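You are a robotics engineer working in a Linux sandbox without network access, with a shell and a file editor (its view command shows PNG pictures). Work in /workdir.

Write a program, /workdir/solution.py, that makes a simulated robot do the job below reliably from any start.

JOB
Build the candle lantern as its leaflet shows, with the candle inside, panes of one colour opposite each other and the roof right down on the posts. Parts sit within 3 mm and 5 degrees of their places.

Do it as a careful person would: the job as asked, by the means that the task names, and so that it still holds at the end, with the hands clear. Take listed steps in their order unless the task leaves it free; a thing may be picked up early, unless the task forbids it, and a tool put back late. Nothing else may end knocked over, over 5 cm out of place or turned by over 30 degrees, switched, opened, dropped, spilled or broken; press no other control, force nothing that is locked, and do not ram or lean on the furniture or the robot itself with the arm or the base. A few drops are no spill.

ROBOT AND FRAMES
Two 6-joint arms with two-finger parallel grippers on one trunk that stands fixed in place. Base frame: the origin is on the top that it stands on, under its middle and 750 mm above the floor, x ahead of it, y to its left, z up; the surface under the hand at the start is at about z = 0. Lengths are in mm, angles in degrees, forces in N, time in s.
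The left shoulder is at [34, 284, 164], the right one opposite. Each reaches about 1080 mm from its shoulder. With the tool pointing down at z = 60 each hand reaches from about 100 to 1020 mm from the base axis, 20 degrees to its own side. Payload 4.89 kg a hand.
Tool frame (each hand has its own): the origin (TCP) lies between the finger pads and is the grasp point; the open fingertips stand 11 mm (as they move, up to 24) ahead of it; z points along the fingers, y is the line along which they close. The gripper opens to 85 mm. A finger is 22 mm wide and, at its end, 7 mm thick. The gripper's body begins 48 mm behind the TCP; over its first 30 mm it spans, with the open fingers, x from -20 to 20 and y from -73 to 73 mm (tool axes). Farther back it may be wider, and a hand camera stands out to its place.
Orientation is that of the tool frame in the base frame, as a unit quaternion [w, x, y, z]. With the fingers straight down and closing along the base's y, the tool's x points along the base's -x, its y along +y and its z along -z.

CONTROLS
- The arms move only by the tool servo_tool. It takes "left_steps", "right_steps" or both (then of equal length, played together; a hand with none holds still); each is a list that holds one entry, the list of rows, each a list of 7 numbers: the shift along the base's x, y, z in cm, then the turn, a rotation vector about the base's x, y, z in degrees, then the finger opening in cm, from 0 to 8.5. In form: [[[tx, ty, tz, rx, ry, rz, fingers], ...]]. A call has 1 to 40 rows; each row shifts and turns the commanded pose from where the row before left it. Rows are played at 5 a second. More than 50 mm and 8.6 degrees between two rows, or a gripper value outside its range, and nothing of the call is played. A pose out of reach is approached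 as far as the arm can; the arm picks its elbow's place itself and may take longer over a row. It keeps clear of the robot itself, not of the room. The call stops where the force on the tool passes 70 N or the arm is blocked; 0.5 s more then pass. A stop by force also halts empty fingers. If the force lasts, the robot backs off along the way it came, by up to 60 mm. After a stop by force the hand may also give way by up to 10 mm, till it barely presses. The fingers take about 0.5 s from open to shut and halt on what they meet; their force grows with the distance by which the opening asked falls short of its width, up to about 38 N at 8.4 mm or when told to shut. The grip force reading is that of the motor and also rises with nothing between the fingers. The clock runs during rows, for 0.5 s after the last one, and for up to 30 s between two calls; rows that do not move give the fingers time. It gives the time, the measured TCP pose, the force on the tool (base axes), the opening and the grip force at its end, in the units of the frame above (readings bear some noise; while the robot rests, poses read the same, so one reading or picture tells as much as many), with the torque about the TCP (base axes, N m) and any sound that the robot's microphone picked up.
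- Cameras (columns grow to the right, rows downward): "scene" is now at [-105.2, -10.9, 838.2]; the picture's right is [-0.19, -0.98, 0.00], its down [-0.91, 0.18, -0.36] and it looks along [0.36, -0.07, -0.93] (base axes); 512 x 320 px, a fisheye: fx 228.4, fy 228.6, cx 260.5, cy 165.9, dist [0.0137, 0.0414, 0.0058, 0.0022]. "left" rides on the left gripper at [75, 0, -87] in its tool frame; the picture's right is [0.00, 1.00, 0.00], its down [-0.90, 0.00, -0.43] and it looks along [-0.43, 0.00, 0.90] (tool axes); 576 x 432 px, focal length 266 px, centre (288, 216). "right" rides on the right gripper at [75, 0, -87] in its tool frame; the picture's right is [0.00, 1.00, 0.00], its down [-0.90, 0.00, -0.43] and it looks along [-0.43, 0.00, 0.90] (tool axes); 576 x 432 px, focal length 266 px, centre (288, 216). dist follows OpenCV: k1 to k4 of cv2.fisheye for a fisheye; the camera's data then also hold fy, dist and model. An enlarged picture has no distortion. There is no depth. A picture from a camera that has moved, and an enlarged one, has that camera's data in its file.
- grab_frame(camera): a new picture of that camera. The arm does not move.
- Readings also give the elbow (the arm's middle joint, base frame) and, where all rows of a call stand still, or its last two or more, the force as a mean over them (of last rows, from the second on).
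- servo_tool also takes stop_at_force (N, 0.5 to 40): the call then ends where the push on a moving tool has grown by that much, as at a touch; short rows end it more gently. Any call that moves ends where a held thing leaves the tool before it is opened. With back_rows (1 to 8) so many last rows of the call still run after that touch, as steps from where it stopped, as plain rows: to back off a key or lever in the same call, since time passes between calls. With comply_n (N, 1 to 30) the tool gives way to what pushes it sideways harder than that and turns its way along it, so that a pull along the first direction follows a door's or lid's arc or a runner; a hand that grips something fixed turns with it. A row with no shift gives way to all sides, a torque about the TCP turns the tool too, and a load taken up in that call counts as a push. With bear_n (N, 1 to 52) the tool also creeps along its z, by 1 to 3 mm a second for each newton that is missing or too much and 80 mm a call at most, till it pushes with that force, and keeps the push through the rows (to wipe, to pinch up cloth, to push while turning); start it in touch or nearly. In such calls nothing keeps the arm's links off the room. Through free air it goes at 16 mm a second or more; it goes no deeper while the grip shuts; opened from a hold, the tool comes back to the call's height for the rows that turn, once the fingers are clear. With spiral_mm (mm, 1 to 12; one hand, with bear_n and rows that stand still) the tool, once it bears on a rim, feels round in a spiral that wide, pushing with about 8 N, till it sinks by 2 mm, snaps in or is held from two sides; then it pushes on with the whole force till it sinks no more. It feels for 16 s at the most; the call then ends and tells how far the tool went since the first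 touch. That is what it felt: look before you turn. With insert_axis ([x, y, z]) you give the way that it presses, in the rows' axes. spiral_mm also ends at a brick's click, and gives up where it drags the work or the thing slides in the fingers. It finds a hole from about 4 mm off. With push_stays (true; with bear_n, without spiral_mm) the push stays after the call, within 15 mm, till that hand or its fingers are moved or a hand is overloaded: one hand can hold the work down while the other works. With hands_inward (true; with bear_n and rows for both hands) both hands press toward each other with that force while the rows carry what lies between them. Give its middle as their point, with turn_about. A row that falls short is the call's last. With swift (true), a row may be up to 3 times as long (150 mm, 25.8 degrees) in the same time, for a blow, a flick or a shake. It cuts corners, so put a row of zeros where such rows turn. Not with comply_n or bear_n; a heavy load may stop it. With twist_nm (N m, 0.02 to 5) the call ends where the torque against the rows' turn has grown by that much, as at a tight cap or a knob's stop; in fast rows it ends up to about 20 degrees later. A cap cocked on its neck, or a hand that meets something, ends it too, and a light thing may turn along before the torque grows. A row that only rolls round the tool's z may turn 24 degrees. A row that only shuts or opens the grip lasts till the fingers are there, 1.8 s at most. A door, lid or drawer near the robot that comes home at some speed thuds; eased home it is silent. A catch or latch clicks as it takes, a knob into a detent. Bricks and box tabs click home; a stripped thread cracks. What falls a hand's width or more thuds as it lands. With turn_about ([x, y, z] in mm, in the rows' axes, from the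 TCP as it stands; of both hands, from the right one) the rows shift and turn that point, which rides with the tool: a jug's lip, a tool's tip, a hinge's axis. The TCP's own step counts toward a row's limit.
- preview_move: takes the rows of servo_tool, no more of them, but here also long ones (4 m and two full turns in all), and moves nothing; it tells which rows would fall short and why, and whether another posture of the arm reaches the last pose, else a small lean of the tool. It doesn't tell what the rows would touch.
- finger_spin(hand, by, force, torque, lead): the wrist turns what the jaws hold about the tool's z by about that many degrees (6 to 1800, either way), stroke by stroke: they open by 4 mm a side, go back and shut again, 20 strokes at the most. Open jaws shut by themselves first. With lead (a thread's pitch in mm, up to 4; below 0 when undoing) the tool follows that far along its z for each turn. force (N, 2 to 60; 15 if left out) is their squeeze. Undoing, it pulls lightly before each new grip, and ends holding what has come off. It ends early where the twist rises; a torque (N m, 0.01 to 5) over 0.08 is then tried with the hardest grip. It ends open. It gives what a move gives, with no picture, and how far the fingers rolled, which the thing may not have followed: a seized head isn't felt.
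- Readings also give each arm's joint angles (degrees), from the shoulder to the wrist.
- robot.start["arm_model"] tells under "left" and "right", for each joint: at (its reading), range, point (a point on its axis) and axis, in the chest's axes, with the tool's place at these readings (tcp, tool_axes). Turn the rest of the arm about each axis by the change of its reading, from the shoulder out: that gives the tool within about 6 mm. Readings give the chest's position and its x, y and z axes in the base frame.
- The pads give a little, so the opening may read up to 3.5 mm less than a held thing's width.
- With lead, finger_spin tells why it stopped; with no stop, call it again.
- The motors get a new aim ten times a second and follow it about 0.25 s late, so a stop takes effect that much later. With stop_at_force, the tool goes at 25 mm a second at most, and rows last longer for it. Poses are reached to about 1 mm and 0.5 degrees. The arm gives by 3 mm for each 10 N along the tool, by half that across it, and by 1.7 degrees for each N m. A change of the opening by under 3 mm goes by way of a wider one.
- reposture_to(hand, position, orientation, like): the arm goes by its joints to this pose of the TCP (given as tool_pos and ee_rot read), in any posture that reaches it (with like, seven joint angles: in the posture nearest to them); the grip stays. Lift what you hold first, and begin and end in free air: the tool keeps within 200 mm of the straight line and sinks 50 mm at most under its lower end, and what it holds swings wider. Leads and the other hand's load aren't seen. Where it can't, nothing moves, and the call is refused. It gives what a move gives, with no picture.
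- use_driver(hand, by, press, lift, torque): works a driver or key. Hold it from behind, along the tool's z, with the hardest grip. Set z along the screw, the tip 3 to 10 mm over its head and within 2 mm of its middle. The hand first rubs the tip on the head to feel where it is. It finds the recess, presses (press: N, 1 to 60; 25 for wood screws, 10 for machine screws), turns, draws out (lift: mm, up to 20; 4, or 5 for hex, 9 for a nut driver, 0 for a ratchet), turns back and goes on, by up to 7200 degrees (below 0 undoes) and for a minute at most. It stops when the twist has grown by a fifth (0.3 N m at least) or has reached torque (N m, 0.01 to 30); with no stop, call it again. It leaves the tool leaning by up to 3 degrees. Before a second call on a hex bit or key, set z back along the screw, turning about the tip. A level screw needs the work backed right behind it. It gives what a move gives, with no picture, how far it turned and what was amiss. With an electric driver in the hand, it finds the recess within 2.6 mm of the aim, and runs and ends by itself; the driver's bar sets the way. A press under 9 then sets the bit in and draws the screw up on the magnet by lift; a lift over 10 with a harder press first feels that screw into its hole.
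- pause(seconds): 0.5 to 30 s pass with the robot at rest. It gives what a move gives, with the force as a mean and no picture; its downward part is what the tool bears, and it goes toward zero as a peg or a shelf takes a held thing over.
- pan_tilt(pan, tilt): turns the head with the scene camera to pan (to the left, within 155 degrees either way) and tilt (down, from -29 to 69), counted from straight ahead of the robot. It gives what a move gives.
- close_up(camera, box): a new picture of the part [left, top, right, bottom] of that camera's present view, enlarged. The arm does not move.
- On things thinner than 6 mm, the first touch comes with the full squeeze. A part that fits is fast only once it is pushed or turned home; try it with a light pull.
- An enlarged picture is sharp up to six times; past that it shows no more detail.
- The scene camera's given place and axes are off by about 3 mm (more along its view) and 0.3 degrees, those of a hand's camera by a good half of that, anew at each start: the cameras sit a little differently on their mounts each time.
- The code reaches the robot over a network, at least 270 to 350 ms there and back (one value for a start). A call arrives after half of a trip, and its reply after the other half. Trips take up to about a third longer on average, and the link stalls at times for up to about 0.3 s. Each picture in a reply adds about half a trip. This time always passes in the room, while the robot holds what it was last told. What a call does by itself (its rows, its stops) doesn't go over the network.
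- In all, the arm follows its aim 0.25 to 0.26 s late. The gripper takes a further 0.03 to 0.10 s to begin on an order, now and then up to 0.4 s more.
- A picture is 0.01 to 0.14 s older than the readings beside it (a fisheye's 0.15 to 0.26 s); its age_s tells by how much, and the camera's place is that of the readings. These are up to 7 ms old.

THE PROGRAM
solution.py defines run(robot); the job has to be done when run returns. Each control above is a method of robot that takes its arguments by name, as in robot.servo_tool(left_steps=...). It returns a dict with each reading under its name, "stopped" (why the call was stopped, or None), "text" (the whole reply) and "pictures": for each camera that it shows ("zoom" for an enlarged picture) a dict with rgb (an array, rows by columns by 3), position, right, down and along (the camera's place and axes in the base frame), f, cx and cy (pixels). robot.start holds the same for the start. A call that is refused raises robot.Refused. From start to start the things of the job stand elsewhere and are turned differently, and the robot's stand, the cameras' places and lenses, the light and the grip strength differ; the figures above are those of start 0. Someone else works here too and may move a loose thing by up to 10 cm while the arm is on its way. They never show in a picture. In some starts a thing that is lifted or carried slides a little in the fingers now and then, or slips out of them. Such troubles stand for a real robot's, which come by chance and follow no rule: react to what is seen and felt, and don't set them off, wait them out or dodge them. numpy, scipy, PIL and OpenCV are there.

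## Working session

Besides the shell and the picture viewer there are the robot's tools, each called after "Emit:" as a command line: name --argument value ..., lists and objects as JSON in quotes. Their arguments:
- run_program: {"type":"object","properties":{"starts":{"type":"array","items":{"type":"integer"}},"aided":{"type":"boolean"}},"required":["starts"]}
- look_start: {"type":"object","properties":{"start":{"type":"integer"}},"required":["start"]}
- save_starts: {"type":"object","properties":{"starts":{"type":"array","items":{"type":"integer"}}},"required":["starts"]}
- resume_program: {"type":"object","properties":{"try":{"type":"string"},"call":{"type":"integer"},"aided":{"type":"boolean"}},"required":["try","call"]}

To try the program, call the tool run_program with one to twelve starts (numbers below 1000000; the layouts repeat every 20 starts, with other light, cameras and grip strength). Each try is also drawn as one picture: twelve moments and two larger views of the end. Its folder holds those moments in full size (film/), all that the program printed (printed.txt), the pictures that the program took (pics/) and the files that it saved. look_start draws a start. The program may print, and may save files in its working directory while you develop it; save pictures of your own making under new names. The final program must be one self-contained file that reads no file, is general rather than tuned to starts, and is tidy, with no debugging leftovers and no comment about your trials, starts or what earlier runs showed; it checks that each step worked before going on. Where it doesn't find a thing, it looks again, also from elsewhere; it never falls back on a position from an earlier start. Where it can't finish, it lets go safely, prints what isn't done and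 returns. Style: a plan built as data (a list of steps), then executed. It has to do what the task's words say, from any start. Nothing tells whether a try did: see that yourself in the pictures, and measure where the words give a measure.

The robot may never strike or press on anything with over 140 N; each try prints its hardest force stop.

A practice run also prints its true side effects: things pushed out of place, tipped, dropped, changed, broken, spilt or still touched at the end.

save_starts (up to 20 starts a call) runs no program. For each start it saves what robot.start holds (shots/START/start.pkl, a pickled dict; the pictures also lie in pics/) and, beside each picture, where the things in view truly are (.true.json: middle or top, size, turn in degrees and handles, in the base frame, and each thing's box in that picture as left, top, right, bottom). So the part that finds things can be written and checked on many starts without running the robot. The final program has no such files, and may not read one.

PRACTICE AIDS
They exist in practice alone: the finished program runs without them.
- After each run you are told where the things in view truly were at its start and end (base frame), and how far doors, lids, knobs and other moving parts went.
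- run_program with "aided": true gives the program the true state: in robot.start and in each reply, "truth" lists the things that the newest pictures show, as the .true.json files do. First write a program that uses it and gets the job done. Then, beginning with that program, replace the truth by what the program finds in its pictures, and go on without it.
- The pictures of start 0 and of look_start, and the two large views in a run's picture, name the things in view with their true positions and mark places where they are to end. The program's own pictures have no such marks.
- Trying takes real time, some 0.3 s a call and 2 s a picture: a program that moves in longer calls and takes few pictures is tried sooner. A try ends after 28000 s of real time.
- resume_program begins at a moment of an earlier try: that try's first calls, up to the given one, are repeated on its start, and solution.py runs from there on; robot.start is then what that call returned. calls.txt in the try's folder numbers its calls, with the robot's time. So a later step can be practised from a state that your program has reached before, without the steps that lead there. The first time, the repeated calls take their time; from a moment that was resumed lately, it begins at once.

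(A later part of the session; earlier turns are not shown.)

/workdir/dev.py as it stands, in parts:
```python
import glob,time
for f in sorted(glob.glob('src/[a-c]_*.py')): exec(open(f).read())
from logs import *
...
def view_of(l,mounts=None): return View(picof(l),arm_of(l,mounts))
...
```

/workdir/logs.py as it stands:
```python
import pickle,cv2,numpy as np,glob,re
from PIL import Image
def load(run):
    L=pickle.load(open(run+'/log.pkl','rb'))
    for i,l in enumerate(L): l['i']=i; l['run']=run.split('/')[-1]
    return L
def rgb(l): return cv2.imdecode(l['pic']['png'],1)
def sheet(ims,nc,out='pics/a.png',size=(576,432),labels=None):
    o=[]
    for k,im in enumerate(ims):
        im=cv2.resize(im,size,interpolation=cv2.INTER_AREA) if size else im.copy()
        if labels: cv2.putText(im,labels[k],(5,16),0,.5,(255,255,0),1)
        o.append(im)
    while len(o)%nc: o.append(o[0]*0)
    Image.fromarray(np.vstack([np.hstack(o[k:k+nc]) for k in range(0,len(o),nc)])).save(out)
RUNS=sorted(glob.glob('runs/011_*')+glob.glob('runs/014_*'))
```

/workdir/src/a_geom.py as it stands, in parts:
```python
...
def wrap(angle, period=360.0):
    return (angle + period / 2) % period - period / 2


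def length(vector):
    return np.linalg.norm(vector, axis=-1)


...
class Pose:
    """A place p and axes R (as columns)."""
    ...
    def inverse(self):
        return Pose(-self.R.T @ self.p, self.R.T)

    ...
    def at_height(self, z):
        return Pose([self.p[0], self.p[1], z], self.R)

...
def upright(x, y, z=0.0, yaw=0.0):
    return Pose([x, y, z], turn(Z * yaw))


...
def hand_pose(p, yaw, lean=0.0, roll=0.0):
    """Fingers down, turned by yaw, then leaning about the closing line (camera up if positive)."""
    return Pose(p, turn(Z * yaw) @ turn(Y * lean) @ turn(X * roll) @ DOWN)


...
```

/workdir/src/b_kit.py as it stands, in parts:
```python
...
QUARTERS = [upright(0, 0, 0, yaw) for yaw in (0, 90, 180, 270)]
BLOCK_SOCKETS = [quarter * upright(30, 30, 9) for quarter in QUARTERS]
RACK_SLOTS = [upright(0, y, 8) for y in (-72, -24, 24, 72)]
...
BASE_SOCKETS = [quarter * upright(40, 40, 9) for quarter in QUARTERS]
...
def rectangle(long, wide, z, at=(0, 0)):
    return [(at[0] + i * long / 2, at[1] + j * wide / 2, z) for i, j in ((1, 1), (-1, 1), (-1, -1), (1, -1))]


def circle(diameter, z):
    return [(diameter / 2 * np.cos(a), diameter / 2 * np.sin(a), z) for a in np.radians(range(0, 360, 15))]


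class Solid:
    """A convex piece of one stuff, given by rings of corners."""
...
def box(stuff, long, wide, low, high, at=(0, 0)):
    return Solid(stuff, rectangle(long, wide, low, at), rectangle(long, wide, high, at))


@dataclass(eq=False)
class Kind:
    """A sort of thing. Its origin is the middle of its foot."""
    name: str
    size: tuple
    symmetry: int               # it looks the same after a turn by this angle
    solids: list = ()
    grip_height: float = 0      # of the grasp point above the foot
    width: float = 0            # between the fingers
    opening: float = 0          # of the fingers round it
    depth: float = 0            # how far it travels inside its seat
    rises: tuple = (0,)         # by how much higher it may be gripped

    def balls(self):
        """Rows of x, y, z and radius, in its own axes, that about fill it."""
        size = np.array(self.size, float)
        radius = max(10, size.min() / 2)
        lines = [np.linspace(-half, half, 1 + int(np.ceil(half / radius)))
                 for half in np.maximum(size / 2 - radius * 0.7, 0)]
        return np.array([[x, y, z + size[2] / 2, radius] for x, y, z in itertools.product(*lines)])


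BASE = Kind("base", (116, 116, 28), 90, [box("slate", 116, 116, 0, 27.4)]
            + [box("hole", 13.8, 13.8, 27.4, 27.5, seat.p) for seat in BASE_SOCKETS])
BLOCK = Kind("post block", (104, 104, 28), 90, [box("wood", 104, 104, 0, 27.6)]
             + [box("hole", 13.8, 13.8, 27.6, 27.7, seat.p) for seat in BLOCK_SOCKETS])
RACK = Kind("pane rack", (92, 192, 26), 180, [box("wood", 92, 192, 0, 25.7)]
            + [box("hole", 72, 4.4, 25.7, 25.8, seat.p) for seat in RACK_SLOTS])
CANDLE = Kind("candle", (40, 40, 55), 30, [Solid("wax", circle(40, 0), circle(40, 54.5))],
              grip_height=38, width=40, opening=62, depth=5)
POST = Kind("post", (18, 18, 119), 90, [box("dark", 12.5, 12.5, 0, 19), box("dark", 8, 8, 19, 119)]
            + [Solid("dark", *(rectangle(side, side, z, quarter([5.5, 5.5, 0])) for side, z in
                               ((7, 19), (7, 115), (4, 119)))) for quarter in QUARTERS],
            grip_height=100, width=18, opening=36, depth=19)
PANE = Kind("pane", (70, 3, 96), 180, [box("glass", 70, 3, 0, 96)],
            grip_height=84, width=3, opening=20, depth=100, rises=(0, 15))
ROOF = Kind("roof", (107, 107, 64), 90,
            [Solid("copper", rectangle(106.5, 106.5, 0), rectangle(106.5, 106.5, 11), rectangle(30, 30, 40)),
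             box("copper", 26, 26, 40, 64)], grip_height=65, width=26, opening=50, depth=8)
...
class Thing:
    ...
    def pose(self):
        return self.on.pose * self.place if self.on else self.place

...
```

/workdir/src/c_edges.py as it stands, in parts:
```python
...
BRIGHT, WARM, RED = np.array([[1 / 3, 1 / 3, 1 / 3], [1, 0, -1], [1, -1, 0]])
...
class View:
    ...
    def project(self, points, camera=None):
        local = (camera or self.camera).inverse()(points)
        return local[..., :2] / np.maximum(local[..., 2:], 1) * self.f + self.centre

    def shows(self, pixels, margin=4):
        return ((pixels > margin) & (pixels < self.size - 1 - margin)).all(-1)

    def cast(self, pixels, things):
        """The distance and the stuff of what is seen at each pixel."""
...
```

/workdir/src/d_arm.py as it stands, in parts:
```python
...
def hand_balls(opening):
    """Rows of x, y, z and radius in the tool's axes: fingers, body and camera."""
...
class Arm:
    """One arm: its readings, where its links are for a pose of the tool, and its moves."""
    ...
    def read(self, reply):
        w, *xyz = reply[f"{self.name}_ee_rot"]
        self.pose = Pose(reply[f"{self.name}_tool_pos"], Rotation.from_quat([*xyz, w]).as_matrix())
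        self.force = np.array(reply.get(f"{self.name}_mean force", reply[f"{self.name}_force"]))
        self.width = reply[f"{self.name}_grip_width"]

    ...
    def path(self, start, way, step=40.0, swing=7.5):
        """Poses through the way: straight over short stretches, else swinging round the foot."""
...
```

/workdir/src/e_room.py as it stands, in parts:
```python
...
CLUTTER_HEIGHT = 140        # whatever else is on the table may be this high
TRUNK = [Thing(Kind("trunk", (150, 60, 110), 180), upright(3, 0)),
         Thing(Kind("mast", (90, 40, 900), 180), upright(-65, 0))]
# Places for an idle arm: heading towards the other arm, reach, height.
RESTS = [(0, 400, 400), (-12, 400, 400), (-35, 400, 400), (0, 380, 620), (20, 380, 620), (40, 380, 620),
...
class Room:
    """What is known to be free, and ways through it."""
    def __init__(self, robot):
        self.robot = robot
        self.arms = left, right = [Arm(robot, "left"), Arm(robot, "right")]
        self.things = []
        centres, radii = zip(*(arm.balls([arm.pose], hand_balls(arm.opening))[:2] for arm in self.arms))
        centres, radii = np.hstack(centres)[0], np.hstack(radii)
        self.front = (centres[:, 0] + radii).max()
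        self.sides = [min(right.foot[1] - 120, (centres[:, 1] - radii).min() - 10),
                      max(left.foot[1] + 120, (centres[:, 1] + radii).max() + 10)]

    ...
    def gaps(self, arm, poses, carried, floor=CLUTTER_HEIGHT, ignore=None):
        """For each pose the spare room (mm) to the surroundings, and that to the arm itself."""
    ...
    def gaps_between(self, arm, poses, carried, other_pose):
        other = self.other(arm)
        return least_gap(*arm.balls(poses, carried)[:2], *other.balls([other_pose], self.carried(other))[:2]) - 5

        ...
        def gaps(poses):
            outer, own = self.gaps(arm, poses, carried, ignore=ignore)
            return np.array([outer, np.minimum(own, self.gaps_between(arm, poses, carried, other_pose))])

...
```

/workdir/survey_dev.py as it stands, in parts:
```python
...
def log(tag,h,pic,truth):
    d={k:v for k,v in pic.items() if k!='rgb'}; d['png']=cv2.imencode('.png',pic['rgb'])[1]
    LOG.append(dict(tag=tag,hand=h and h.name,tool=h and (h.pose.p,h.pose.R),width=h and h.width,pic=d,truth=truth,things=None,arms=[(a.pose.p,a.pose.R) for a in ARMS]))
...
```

```bash
cd /workdir; cat t4.py | head -50; cat > t10.py <<'EOF'
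exec(open('dev.py').read())
for f in ('src/d_arm.py','src/e_room.py'): exec(open(f).read())
for k in (36,56,76,16):
    st=pickle.load(open(f'shots/{k}/start.pkl','rb'))
    room=Room(types.SimpleNamespace(start=st)); L,R=room.arms
    print(k,L.pose.p,R.pose.p,room.front,room.sides)
    for h in (L,R): h.aim=h.aim.at_height(max(360,h.aim.p[2]))
    g=hand_pose(L.foot*[1,1,0]+[290,-134,430],0,28)
    P=L.path(L.aim,[g]); print(np.round(room.gaps(L,P,hand_balls(85))),np.round(room.gaps_between(L,P,hand_balls(85),R.aim)))
EOF
python3 t10.py
```

```text
import pickle, json, glob, time, sys
for f in ('src/a_geom.py','src/b_kit.py','src/c_stub.py','src/d_arm.py','src/e_room.py','transfer_dev.py'): exec(open(f).read())
class Fake:
    class Refused(Exception): pass
    def __init__(s,i): s.start=pickle.load(open(f'shots/{i}/start.pkl','rb'))
    def preview_move(s,**k): return {'text':'every row is in reach'}
def truth(i):
    d={}
    for f in glob.glob(f'shots/{i}/pics/*.true.json'):
        for t in json.load(open(f))['things']: d.setdefault(t['name'],{})[tuple(t['centre'])]=t
    return {k:list(v.values()) for k,v in d.items()}
WALL={0:-597,4:-597,8:-597,1:-645,2:-645,17:-745,16:-845}
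def setup(i):
    room=Room(Fake(i)); T=truth(i); tp=lambda t: upright(*t['centre'][:2],0,t['yaw'])
    base=Thing(BASE,tp(T['lantern base'][0]))
    P=np.array([t['centre'] for t in T['lantern post']]).mean(0); block=Thing(BLOCK,upright(P[0],P[1],0,T['lantern post'][0]['yaw']))
    if 'pane block' in T: rack=Thing(RACK,tp(T['pane block'][0]))
    elif i==0: rack=Thing(RACK,upright(248.5,-295,0,-82))
    else:
        P=np.array([t['centre'] for t in T['lantern pane']]).mean(0); rack=Thing(RACK,upright(P[0],P[1],0,T['lantern pane'][0]['yaw']))
    room.things=[base,block,rack,Thing(CANDLE,tp(T['lantern candle'][0])),Thing(ROOF,tp(T['lantern roof'][0]))]
    room.things+=[Thing(POST,s,block) for s in BLOCK_SOCKETS]+[Thing(PANE,s,rack,c) for s,c in zip(RACK_SLOTS,('amber','blue','blue','amber'))]
    room.sides[0]=min(room.sides[0],WALL.get(i,-547)+5)
    return room,base
if __name__=='__main__':
  room,base=setup(0); R=room.arms[1]
  print(room.gaps(R,[hand_pose([202.7,-144.7,286.6],-6),hand_pose([202,-143.8,267],-6)],hand_balls(40)))
  for i in map(int,sys.argv[1:]):
    room,base=setup(i); t0=time.time()
    for arm in room.arms: arm.aim=arm.pose=room.rests(arm)[1]
    out=[]
    steps=[(CANDLE,'',[RECESS])]+[(POST,'',BASE_SOCKETS)]*4+[(PANE,'amber',GROOVES[0::2])]*2+[(PANE,'blue',GROOVES[1::2])]*2+[(ROOF,'',[POST_TOPS])]
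    for kind,col,seats in steps:
        parts=[t for t in room.things if t.kind is kind and t.colour==col and t.on is not base][:1]
        seats=[s for s in seats if not any(t.on is base and length(t.place.p-s.p)<5 for t in room.things)]
        r=room.choose(transfer_options(room,base,parts[0],seats))
        if r is None: out.append(f'{kind.name}:NONE{np.round(parts[0].pose.p[:2])}'); parts[0].on=base; parts[0].place=seats[0]; continue
        (a,b),rest=r; arm=a.arm; o=room.other(arm); o.aim=o.pose=rest
        out.append(f'{kind.name[:2]}:{arm.name[0]}{hand_angles(a.note)[1]:.0f}{"^" if a.note.p[2]>kind.grip_height+10 else ""}/{-o.side*o.stance(rest)[0]:.0f}')
        parts[0].on=base; parts[0].place=b.note*a.note.inverse(); arm.aim=arm.pose=room.rests(arm)[1]
    print(i,' '.join(out),f'front {room.front:.0f} {time.time()-t0:.1f}s',flush=True)
36 [382.4 -67.8 282.5] [ 156.6 -670.3  255.8] 438.693285322952 [np.float64(-756.55), np.float64(540.0)]
[[-17. -36. -53. -66. -75. -81. -84. -84. -81. -76.]
 [143. 146. 148. 148. 146. 140. 132. 124. 113. 101.]] [ 91. 128. 164. 200. 232. 260. 287. 313. 339. 346.]
56 [386.2 -41.1 333.9] [ 428.2 -459.7  297.6] 479.0801968437126 [np.float64(-578.4979561853106), np.float64(540.0)]
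[[ 20.   1. -15. -27. -35. -40. -41. -40. -35.]
 [144. 146. 148. 146. 142. 134. 125. 114. 101.]] [294. 330. 361. 383. 383. 382. 379. 376. 371.]
76 [382.9 -65.5 295.1] [ 343.  -508.2  343.6] 438.6405271388759 [np.float64(-594.3397552204896), np.float64(540.0)]
[[-17. -37. -53. -66. -75. -81. -84. -84. -81. -76.]
 [143. 146. 148. 148. 146. 140. 132. 124. 113. 101.]] [249. 276. 301. 321. 323. 323. 322. 320. 317. 313.]
16 [559.7 -38.6 305.1] [ 310.  -771.6  300.2] 610.2568888320437 [np.float64(-857.85), np.float64(540.2)]
[[ -1.  -0.   3.   8.  16.  25.  36.  46.  46.  46.  46.]
 [143. 144. 144. 142. 141. 136. 131. 125. 118. 110. 101.]] [341. 358. 377. 395. 413. 430. 447. 461. 470. 473. 474.]
```

```bash
cd /workdir; sed -i 's/self.front = (centres\[:, 0\] + radii).max()/self.front = max(HALF_REACH, (centres[:, 0] + radii).max())/; s/^CLUTTER_HEIGHT = 140 .*/&\nHALF_REACH = 540            # so much room is taken to be ahead of the robot/' src/e_room.py; cat >> logs.py <<'EOF'
SURVEYS=sorted(r for r in glob.glob('runs/015_*')+glob.glob('runs/016_*') if '36' not in r)
EOF
python3 -c "
from logs import *
ims=[]
for r in ('015_start41','016_start37','015_start23'):
    L=load('runs/'+r); ims+=[rgb(L[i]) for i in (0,1,3,5)]
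sheet(ims,4,size=(480,360))
"
```

```text
(no output)
```

View /workdir/pics/a.png

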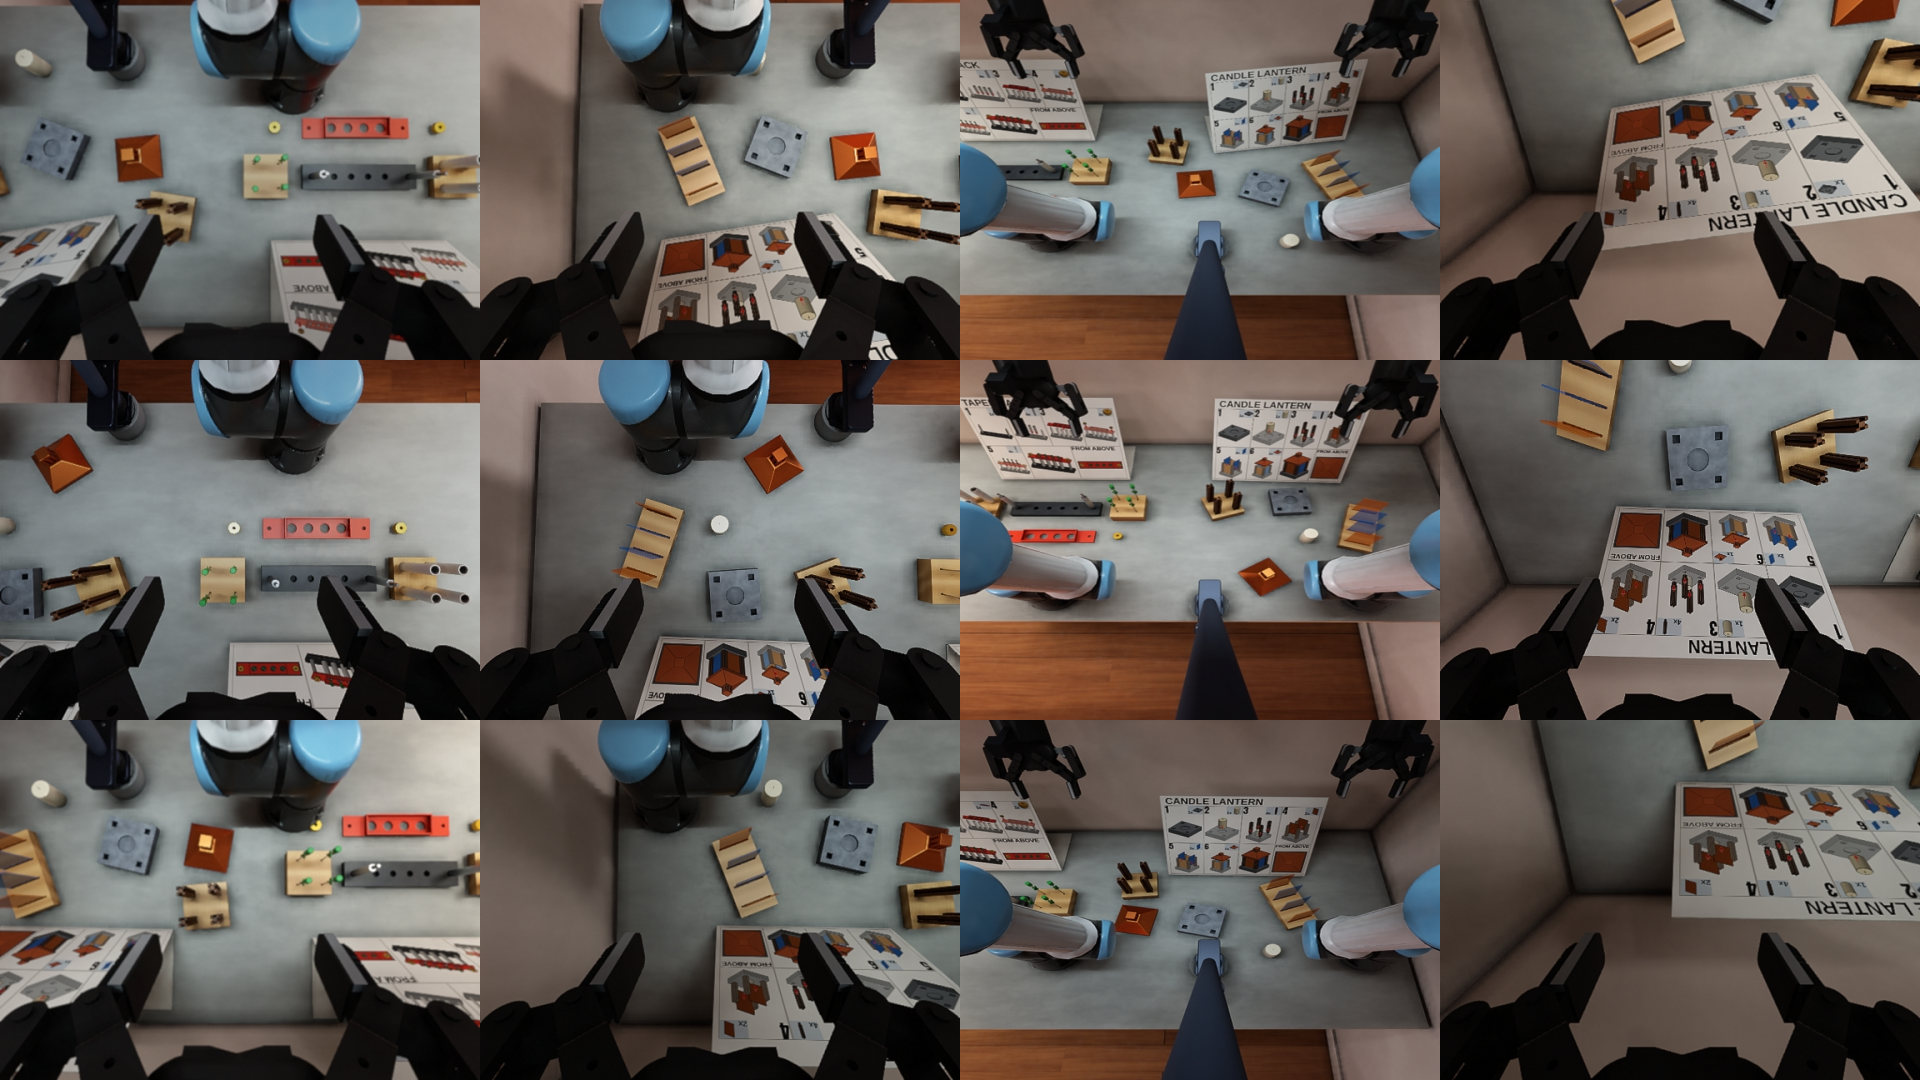

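```bash
cd /workdir; cat >> dev.py <<'EOF'
def truth_things(L):
    d={}
    for l in L:
        for t in l['truth']: d.setdefault(t['name'],{})[tuple(t['centre'])]=t
    T={k:list(v.values()) for k,v in d.items()}; tp=lambda t: upright(*t['centre'][:2],0,t['yaw'])
    mean=lambda n: upright(*np.mean([t['centre'][:2] for t in T[n]],0),0,T[n][0]['yaw'])
    base=Thing(BASE,tp(T['lantern base'][0])); block=Thing(BLOCK,mean('lantern post'))
    rack=Thing(RACK,tp(T['pane block'][0]) if 'pane block' in T else mean('lantern pane'))
    return [base,block,rack,Thing(CANDLE,tp(T['lantern candle'][0])),Thing(ROOF,tp(T['lantern roof'][0]))]+[Thing(POST,s,block) for s in BLOCK_SOCKETS]+[Thing(PANE,s,rack,c) for s,c in zip(RACK_SLOTS,('amber','blue','blue','amber'))]
EOF
cat > t11.py <<'EOF'
exec(open('dev.py').read())
S={}
for r in SURVEYS:
    L=load(r); T=truth_things(L)
    for l in L[:3]:
        v=view_of(l); h,w=v.logs.shape[:2]
        g=np.mgrid[2:w-2:2,2:h-2:2].reshape(2,-1).T
        d,s=v.cast(g.astype(float),T); F=v.logs@np.array([BRIGHT,WARM,RED]).T
        lit=F[...,0]>np.log(60); med=np.median(F[lit],0); f=F[g[:,1],g[:,0]]-med
        for k in set(s):
            m=(s==k)
            if m.sum()>25: S.setdefault(str(k),[]).append(np.median(f[m],0))
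        S.setdefault('med',[]).append(med)
        # table patch
        P=np.array([[x,y,0] for x in range(100,420,10) for y in range(-450,350,10)],float); uv=v.project(P); ok=v.shows(uv); uv=uv[ok]; uv=uv[v.cast(uv,T)[1]=='table'].astype(int)
        ff=F[uv[:,1],uv[:,0]]-med; S.setdefault('tab20',[]).append(np.percentile(ff,20,0)); S.setdefault('tab80',[]).append(np.percentile(ff,80,0))
np.set_printoptions(precision=2,suppress=True,linewidth=200)
for k,v in S.items(): print(k.ljust(7),len(v),*[np.percentile(np.array(v)[:,j],[0,10,50,90,100]) for j in range(3)])
EOF
python3 t11.py
```

```text
wax     57 [-0.3  -0.01  0.42  0.6   0.64] [-0.65  0.    0.06  0.11  0.18] [-0.43 -0.01  0.02  0.05  0.08]
copper  57 [-1.07 -1.   -0.82 -0.54 -0.38] [1.13 1.26 1.43 1.5  1.52] [0.59 0.65 0.77 0.81 0.84]
wood    57 [-0.31 -0.14 -0.06  0.24  0.29] [0.31 0.34 0.54 0.58 0.59] [0.12 0.13 0.21 0.22 0.23]
hole    57 [-1.73 -1.52 -0.73 -0.2  -0.01] [-0.24 -0.22 -0.17 -0.13 -0.1 ] [-0.12 -0.1  -0.07 -0.04  0.04]
hand    38 [-1.7  -1.64 -1.59 -1.55 -1.5 ] [0.   0.02 0.04 0.06 0.08] [0.03 0.04 0.05 0.06 0.07]
table   57 [-0.13 -0.09 -0.05 -0.03 -0.01] [-0.01 -0.    0.    0.01  0.02] [-0.01  0.    0.    0.01  0.01]
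dark    57 [-1.5  -1.44 -1.34 -1.04 -0.7 ] [0.42 0.45 0.57 0.62 0.73] [0.23 0.29 0.34 0.38 0.41]
slate   57 [-0.46 -0.18 -0.05  0.12  0.16] [-0.2  -0.19 -0.16 -0.15 -0.13] [-0.1  -0.09 -0.07 -0.06 -0.04]
med     57 [4.63 4.74 4.87 5.02 5.11] [-0.14 -0.08  0.    0.07  0.13] [-0.1  -0.05 -0.01  0.02  0.06]
tab20   57 [-0.19 -0.12 -0.07 -0.01  0.03] [-0.1  -0.09 -0.06 -0.05 -0.03] [-0.07 -0.06 -0.05 -0.03 -0.03]
tab80   57 [0.08 0.11 0.23 0.3  0.33] [-0.06 -0.05 -0.03 -0.01  0.  ] [-0.04 -0.04 -0.02 -0.01 -0.  ]
blue    51 [-0.75 -0.56 -0.35 -0.16  0.23] [-0.27 -0.16  0.08  0.37  0.54] [-0.04  0.03  0.1   0.23  0.27]
amber   52 [-0.79 -0.58 -0.46 -0.3  -0.16] [0.58 0.73 0.91 1.15 1.36] [0.27 0.33 0.44 0.53 0.58]
```

```bash
cd /workdir; python3 - <<'EOF'
s=open('/workdir/src/b_kit.py').read()
s=s.replace('''    solids: list = ()
''','''    solids: list = ()
    signs: dict = None          # for each tint, points of it that show the tint ("no ..." for those that don't)
''')
a=s.index('BASE = Kind('); b=s.index('@dataclass(eq=False)\nclass Thing')
s=s[:a]+'''def border(long, wide, z):
    """Points along the sides of a rectangle."""
    return [(i * long / 2, j * wide / 2, z) for k in (-0.7, 0, 0.7) for i, j in ((k, 1), (k, -1), (1, k), (-1, k))]


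BASE = Kind("base", (116, 116, 28), 90,
            [box("slate", 116, 116, 0, 27.4)] + [box("hole", 13.8, 13.8, 27.4, 27.5, seat.p) for seat in BASE_SOCKETS],
            {"slate": border(104, 104, 28), "no slate": border(140, 140, 28), "spot": rectangle(80, 80, 28)})
BLOCK = Kind("post block", (104, 104, 28), 90,
             [box("wood", 104, 104, 0, 27.6)] + [box("hole", 13.8, 13.8, 27.6, 27.7, seat.p) for seat in BLOCK_SOCKETS],
             {"wood": border(92, 92, 28), "no wood": border(128, 128, 28)})
RACK = Kind("pane rack", (92, 192, 26), 180,
            [box("wood", 92, 192, 0, 25.7)] + [box("hole", 72, 4.4, 25.7, 25.8, seat.p) for seat in RACK_SLOTS],
            {"wood": border(80, 180, 28) + border(80, 90, 28), "no wood": border(116, 216, 28)})
CANDLE = Kind("candle", (40, 40, 55), 30, [Solid("wax", circle(40, 0), circle(40, 54.5))],
              {"wax": circle(28, 55)[::3], "no wax": circle(60, 55)[::3]},
              grip_height=38, width=40, opening=62, depth=5)
POST = Kind("post", (18, 18, 119), 90,
            [box("dark", 12.5, 12.5, 0, 19), box("dark", 8, 8, 19, 119)]
            + [Solid("dark", *(rectangle(side, side, z, quarter([5.5, 5.5, 0])) for side, z in
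                               ((7, 19), (7, 115), (4, 119)))) for quarter in QUARTERS],
            {"dark": [(0, 0, 46), (0, 0, 101)]}, grip_height=100, width=18, opening=36, depth=19)
PANE = Kind("pane", (70, 3, 96), 180, [box("glass", 70, 3, 0, 96)], {},
            grip_height=84, width=3, opening=20, depth=100, rises=(0, 15))
ROOF = Kind("roof", (107, 107, 64), 90,
            [Solid("copper", rectangle(106.5, 106.5, 0), rectangle(106.5, 106.5, 11), rectangle(30, 30, 40)),
             box("copper", 26, 26, 40, 64)],
            {"copper": border(90, 90, 14) + rectangle(50, 50, 28), "no copper": border(128, 128, 14)},
            grip_height=65, width=26, opening=50, depth=8)


'''+s[b:]
open('/workdir/src/b_kit.py','w').write(s)
EOF
cat > src/f_chart.py <<'EOF'
# ---------------------------------------------------------------- searching the table

CELL = 4.0
TABLE_X, TABLE_Y = np.arange(-160, 680, CELL), np.arange(-920, 760, CELL)


def ramp(values, none, full):
    return np.clip((values - none) / (full - none), 0, 1)


def tints(view):
    """For each tint, how well each pixel has it, against the picture's middling colour."""
    mixes = cv2.GaussianBlur(view.logs, (0, 0), 0.8) @ np.array([BRIGHT, WARM, RED], np.float32).T
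    lit = mixes[::4, ::4][mixes[::4, ::4, 0] > np.log(60)]
    bright, warm, red = np.moveaxis(mixes - (np.median(lit, 0) if len(lit) else 0), -1, 0)
    patch = int(view.f * 45 / view.camera.p[2]) | 1
    around = cv2.blur(bright, (patch, patch))
    level = cv2.resize(cv2.medianBlur(bright[::patch // 2, ::patch // 2].copy(), 5), bright.shape[::-1])
    return {"slate": ramp(warm, -0.07, -0.14) * ramp(warm, -0.45, -0.3),
            "spot": ramp(around - bright, 0.05, 0.4) * ramp(warm, 0.3, 0.1),
            "wood": ramp(warm, 0.15, 0.3) * ramp(red, 0.65, 0.45) * ramp(bright, -1.1, -0.7),
            "wax": ramp(bright - level, 0.05, 0.3) * ramp(np.abs(warm - 0.08), 0.3, 0.15),
            "dark": ramp(bright, -0.4, -0.9) * ramp(warm, 0.1, 0.3) * ramp(warm, 1.1, 0.9),
            "copper": ramp(red, 0.3, 0.55) * ramp(warm, 0.7, 1.0),
            "amber": ramp(warm, 0.2, 0.6), "blue": ramp(warm, -0.15, -0.4), "bright": bright, "warm": warm}


class Chart:
    """Views laid on level planes over the table, to find things roughly."""

    def __init__(self):
        self.views, self.layers = [], {}

    def add(self, view, arms):
        """Takes in the view, but for the parts of it that show the robot."""
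        clear = np.ones(view.size[::-1], np.float32)
        for thing in TRUNK + view.hand + [thing for thing in view.held]:
            for solid in thing.kind.solids:
                pixels = np.clip(view.project(thing.pose(solid.corners)), -5000, 5000)
                cv2.fillConvexPoly(clear, cv2.convexHull(pixels.astype(np.int32)), 0)
        for arm in arms:
            centres, radii, link, _ = arm.balls([arm.pose], hand_balls(arm.width))
            depths = view.camera.inverse()(centres[0])[:, 2]
            for pixel, radius, depth in zip(view.project(centres[0]), radii, depths):
                if depth > 180:
                    cv2.circle(clear, tuple(pixel.astype(int)), int(view.f * (radius + 5) / depth), 0, -1)
        self.views.append((view, tints(view), clear))
        self.layers = {}

    def layer(self, tint, z):
        """The mean of the tint on the plane at that height, and by how many views each cell is seen."""
        if (tint, z) not in self.layers:
            total, count = np.zeros((2, len(TABLE_X), len(TABLE_Y)), np.float32)
            for view, shades, clear in self.views:
                lens = np.array([[view.f, 0, view.centre[0]], [0, view.f, view.centre[1]], [0, 0, 1]])
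                corner = np.array([TABLE_X[0], TABLE_Y[0], z]) - view.camera.p
                warp = lens @ view.camera.R.T @ np.column_stack([CELL * Y, CELL * X, corner])
                shade, seen = (cv2.warpPerspective(image, warp, total.shape[::-1], flags=cv2.INTER_LINEAR
                                                   | cv2.WARP_INVERSE_MAP) for image in (shades[tint] * clear, clear))
                total, count = total + shade, count + seen
            self.layers[tint, z] = (total + 0.03) / (count + 0.1), count
        return self.layers[tint, z]

    def places(self, signs, yaws, within=None, count=3):
        """The likeliest poses, with their scores, of something with these signs; within a range of a point."""
        best, best_yaw = np.zeros((2, len(TABLE_X), len(TABLE_Y)), np.float32)
        for yaw in yaws:
            score = 1.0
            for name, points in signs.items():
                shown = np.mean([np.roll(self.layer(name.split()[-1], round(z))[0], (-round(x / CELL), -round(y / CELL)),
                                         (0, 1)) for x, y, z in upright(0, 0, 0, yaw)(points)], 0)
                score = score * (1 - shown if name.startswith("no ") else shown)
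            best_yaw[score > best], best = yaw, np.maximum(score, best)
        cells = np.dstack(np.meshgrid(TABLE_X, TABLE_Y, indexing="ij"))
        if within:
            best[length(cells - within[0][:2]) > within[1]] = 0
        best, found = cv2.GaussianBlur(best, (0, 0), 0.8), []
        for _ in range(count):
            peak = np.unravel_index(best.argmax(), best.shape)
            found.append((upright(*cells[peak], 0, best_yaw[peak]), best[peak] ** (1 / len(signs))))
            best[length(cells - cells[peak]) < 45] = 0
        return found


def signs_of(subject, things):
    """The signs of a thing together with those of what stands on it."""
    signs = {name: list(points) for name, points in subject.kind.signs.items()}
    for thing in things:
        for name, points in thing.kind.signs.items() if thing.on is subject else ():
            signs.setdefault(name, []).extend(thing.place(points))
    return signs


EOF
python3 - <<'EOF'
s=open('/workdir/src/e_room.py').read()
a=s.index('TRUNK = ['); b=s.index('# Places for an idle')
s=s[:a]+'''TRUNK = [Thing(Kind("trunk", (150, 60, 110), 180, [box("robot", 150, 60, 0, 110)]), upright(3, 0)),
         Thing(Kind("mast", (90, 40, 900), 180, [box("robot", 90, 40, 0, 300)]), upright(-65, 0))]
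'''+s[b:]
open('/workdir/src/e_room.py','w').write(s)
s=open('/workdir/src/f_chart.py').read()
s=s.replace(' + [thing for thing in view.held]','')
open('/workdir/src/f_chart.py','w').write(s)
EOF
sed -i "s/src\/\[a-c\]_\*.py/src\/[a-f]_*.py/" dev.py
cat >> dev.py <<'EOF'
ST=pickle.load(open('shots/0/start.pkl','rb'))
def arms_of(l):
    A=[Arm(types.SimpleNamespace(start=ST),n) for n in('left','right')]
    for a,p in zip(A,l['arms']): a.pose=Pose(*p); a.width=85
    return A
def chart_of(L,idx=(0,1,2)):
    c=Chart()
    for i in idx: c.add(view_of(L[i]),arms_of(L[i]))
    return c
EOF
cat > t12.py <<'EOF'
exec(open('dev.py').read())
for r in SURVEYS:
    L=load(r); T=truth_things(L); t0=time.time(); c=chart_of(L); out=[]
    for t in T[:5]:
        P=c.places(signs_of(t,T),range(0,t.kind.symmetry,6) if t.kind is not CANDLE else [0])
        e=length(P[0][0].p-t.pose.p); dy=wrap(P[0][0].yaw-t.pose.yaw,t.kind.symmetry)*(t.kind is not CANDLE)
        out.append(f"{t.kind.name[-5:]} {e:3.0f}/{dy:3.0f} {P[0][1]:.2f} {P[1][1]:.2f}")
    print(r[-2:],' | '.join(out),f'{time.time()-t0:.1f}')
EOF
python3 t12.py
```

```text
20 base   1/  4 0.81 0.53 | block   4/ -5 0.84 0.59 |  rack   1/  4 0.83 0.74 | andle   4/  0 0.92 0.79 | roof   3/  3 0.94 0.75 0.9
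22 base   3/  3 0.86 0.56 | block   1/  2 0.84 0.59 |  rack   4/  8 0.76 0.75 | andle   2/ -0 0.93 0.80 | roof   2/ -2 0.95 0.80 1.3
23 base   2/  1 0.83 0.54 | block   3/ -5 0.84 0.58 |  rack   4/  3 0.88 0.75 | andle   1/  0 0.93 0.79 | roof   4/  4 0.96 0.67 1.0
24 base   2/  2 0.90 0.53 | block   2/  6 0.86 0.56 |  rack   1/  0 0.76 0.73 | andle   0/ -0 0.93 0.79 | roof   1/  0 0.97 0.80 1.1
25 base   4/ -3 0.84 0.54 | block   3/ -5 0.84 0.56 |  rack   2/  0 0.82 0.73 | andle   4/ -0 0.91 0.80 | roof   2/  0 0.96 0.74 1.7
26 base   3/  1 0.85 0.52 | block   1/  5 0.82 0.57 |  rack   4/  6 0.80 0.74 | andle   3/  0 0.93 0.79 | roof   2/  2 0.95 0.80 1.4
27 base   0/ -1 0.88 0.55 | block   1/ -2 0.83 0.57 |  rack   5/ -1 0.81 0.73 | andle   5/ -0 0.92 0.84 | roof   1/ -2 0.94 0.74 1.4
28 base   4/  2 0.84 0.53 | block   3/ -5 0.85 0.57 |  rack   2/  3 0.87 0.72 | andle   1/  0 0.91 0.78 | roof   3/  1 0.97 0.70 1.2
29 base   6/ -3 0.85 0.54 | block   5/-12 0.81 0.56 |  rack   6/ -5 0.77 0.74 | andle   3/  0 0.92 0.78 | roof   3/  0 0.94 0.80 1.1
30 base   4/  0 0.84 0.52 | block   3/ -8 0.84 0.57 |  rack   2/  1 0.81 0.75 | andle   6/ -0 0.93 0.79 | roof   7/  2 0.95 0.66 1.2
31 base   1/ -4 0.86 0.51 | block   1/ -9 0.84 0.58 |  rack   2/ -1 0.83 0.73 | andle   4/  0 0.93 0.81 | roof   2/ -8 0.96 0.69 1.0
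41 base   0/ -3 0.87 0.52 | block   1/ -9 0.85 0.57 |  rack   3/  1 0.91 0.73 | andle   2/ -0 0.85 0.82 | roof   0/  0 0.95 0.71 1.2
32 base   2/ -3 0.83 0.52 | block   4/ -9 0.82 0.57 |  rack   3/ -4 0.80 0.72 | andle   2/  0 0.93 0.82 | roof   4/ -1 0.93 0.76 0.9
33 base   2/ -2 0.85 0.59 | block   3/  8 0.84 0.56 |  rack   2/ -3 0.78 0.74 | andle   1/  0 0.93 0.77 | roof   1/  5 0.93 0.79 1.4
34 base   2/ -3 0.83 0.52 | block   2/ -3 0.84 0.59 |  rack   0/ -3 0.82 0.73 | andle   1/ -0 0.92 0.80 | roof   2/ -6 0.94 0.80 1.0
35 base   1/ -2 0.81 0.55 | block   2/  5 0.81 0.59 |  rack   4/  4 0.77 0.74 | andle   2/  0 0.90 0.77 | roof   2/ -1 0.93 0.79 1.0
37 base   2/ -4 0.87 0.55 | block   3/  9 0.82 0.59 |  rack   6/  0 0.87 0.76 | andle   1/ -0 0.91 0.78 | roof   3/ -3 0.94 0.79 1.0
38 base   2/  3 0.88 0.54 | block   2/ -4 0.85 0.58 |  rack   4/  2 0.86 0.74 | andle   1/ -0 0.94 0.81 | roof   0/  4 0.97 0.80 1.2
39 base   2/ -2 0.85 0.56 | block   2/  0 0.84 0.56 |  rack   5/  3 0.86 0.74 | andle   1/ -0 0.93 0.77 | roof   0/  2 0.95 0.78 1.1
```

```bash
cd /workdir; cat > t13.py <<'EOF'
exec(open('dev.py').read())
L=load('runs/015_start22'); T=truth_things(L); c=chart_of(L)
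ims=[]
for n,z in (('wood',28),('wax',55),('copper',14),('blue',70),('slate',28),('dark',110)):
    a=c.layer(n,z)[0][::-1,::-1]; ims.append(cv2.cvtColor((255*np.clip(a,0,1)).astype(np.uint8),cv2.COLOR_GRAY2RGB))
sheet(ims,2,size=(840,420))
for t in T[2:5]: print(t.kind.name,[(np.round(p.p[:2]),round(float(s),2)) for p,s in c.places(signs_of(t,T),range(0,t.kind.symmetry,6))])
EOF
python3 t13.py
```

```text
pane rack [(array([ 376., -340.]), 0.76), (array([396., 344.]), 0.75), (array([348., 348.]), 0.74)]
candle [(array([ 200., -172.]), 0.96), (array([428., 596.]), 0.83), (array([-40., 328.]), 0.83)]
roof [(array([176.,  32.]), 0.95), (array([-96., 652.]), 0.8), (array([-96., 704.]), 0.78)]
```

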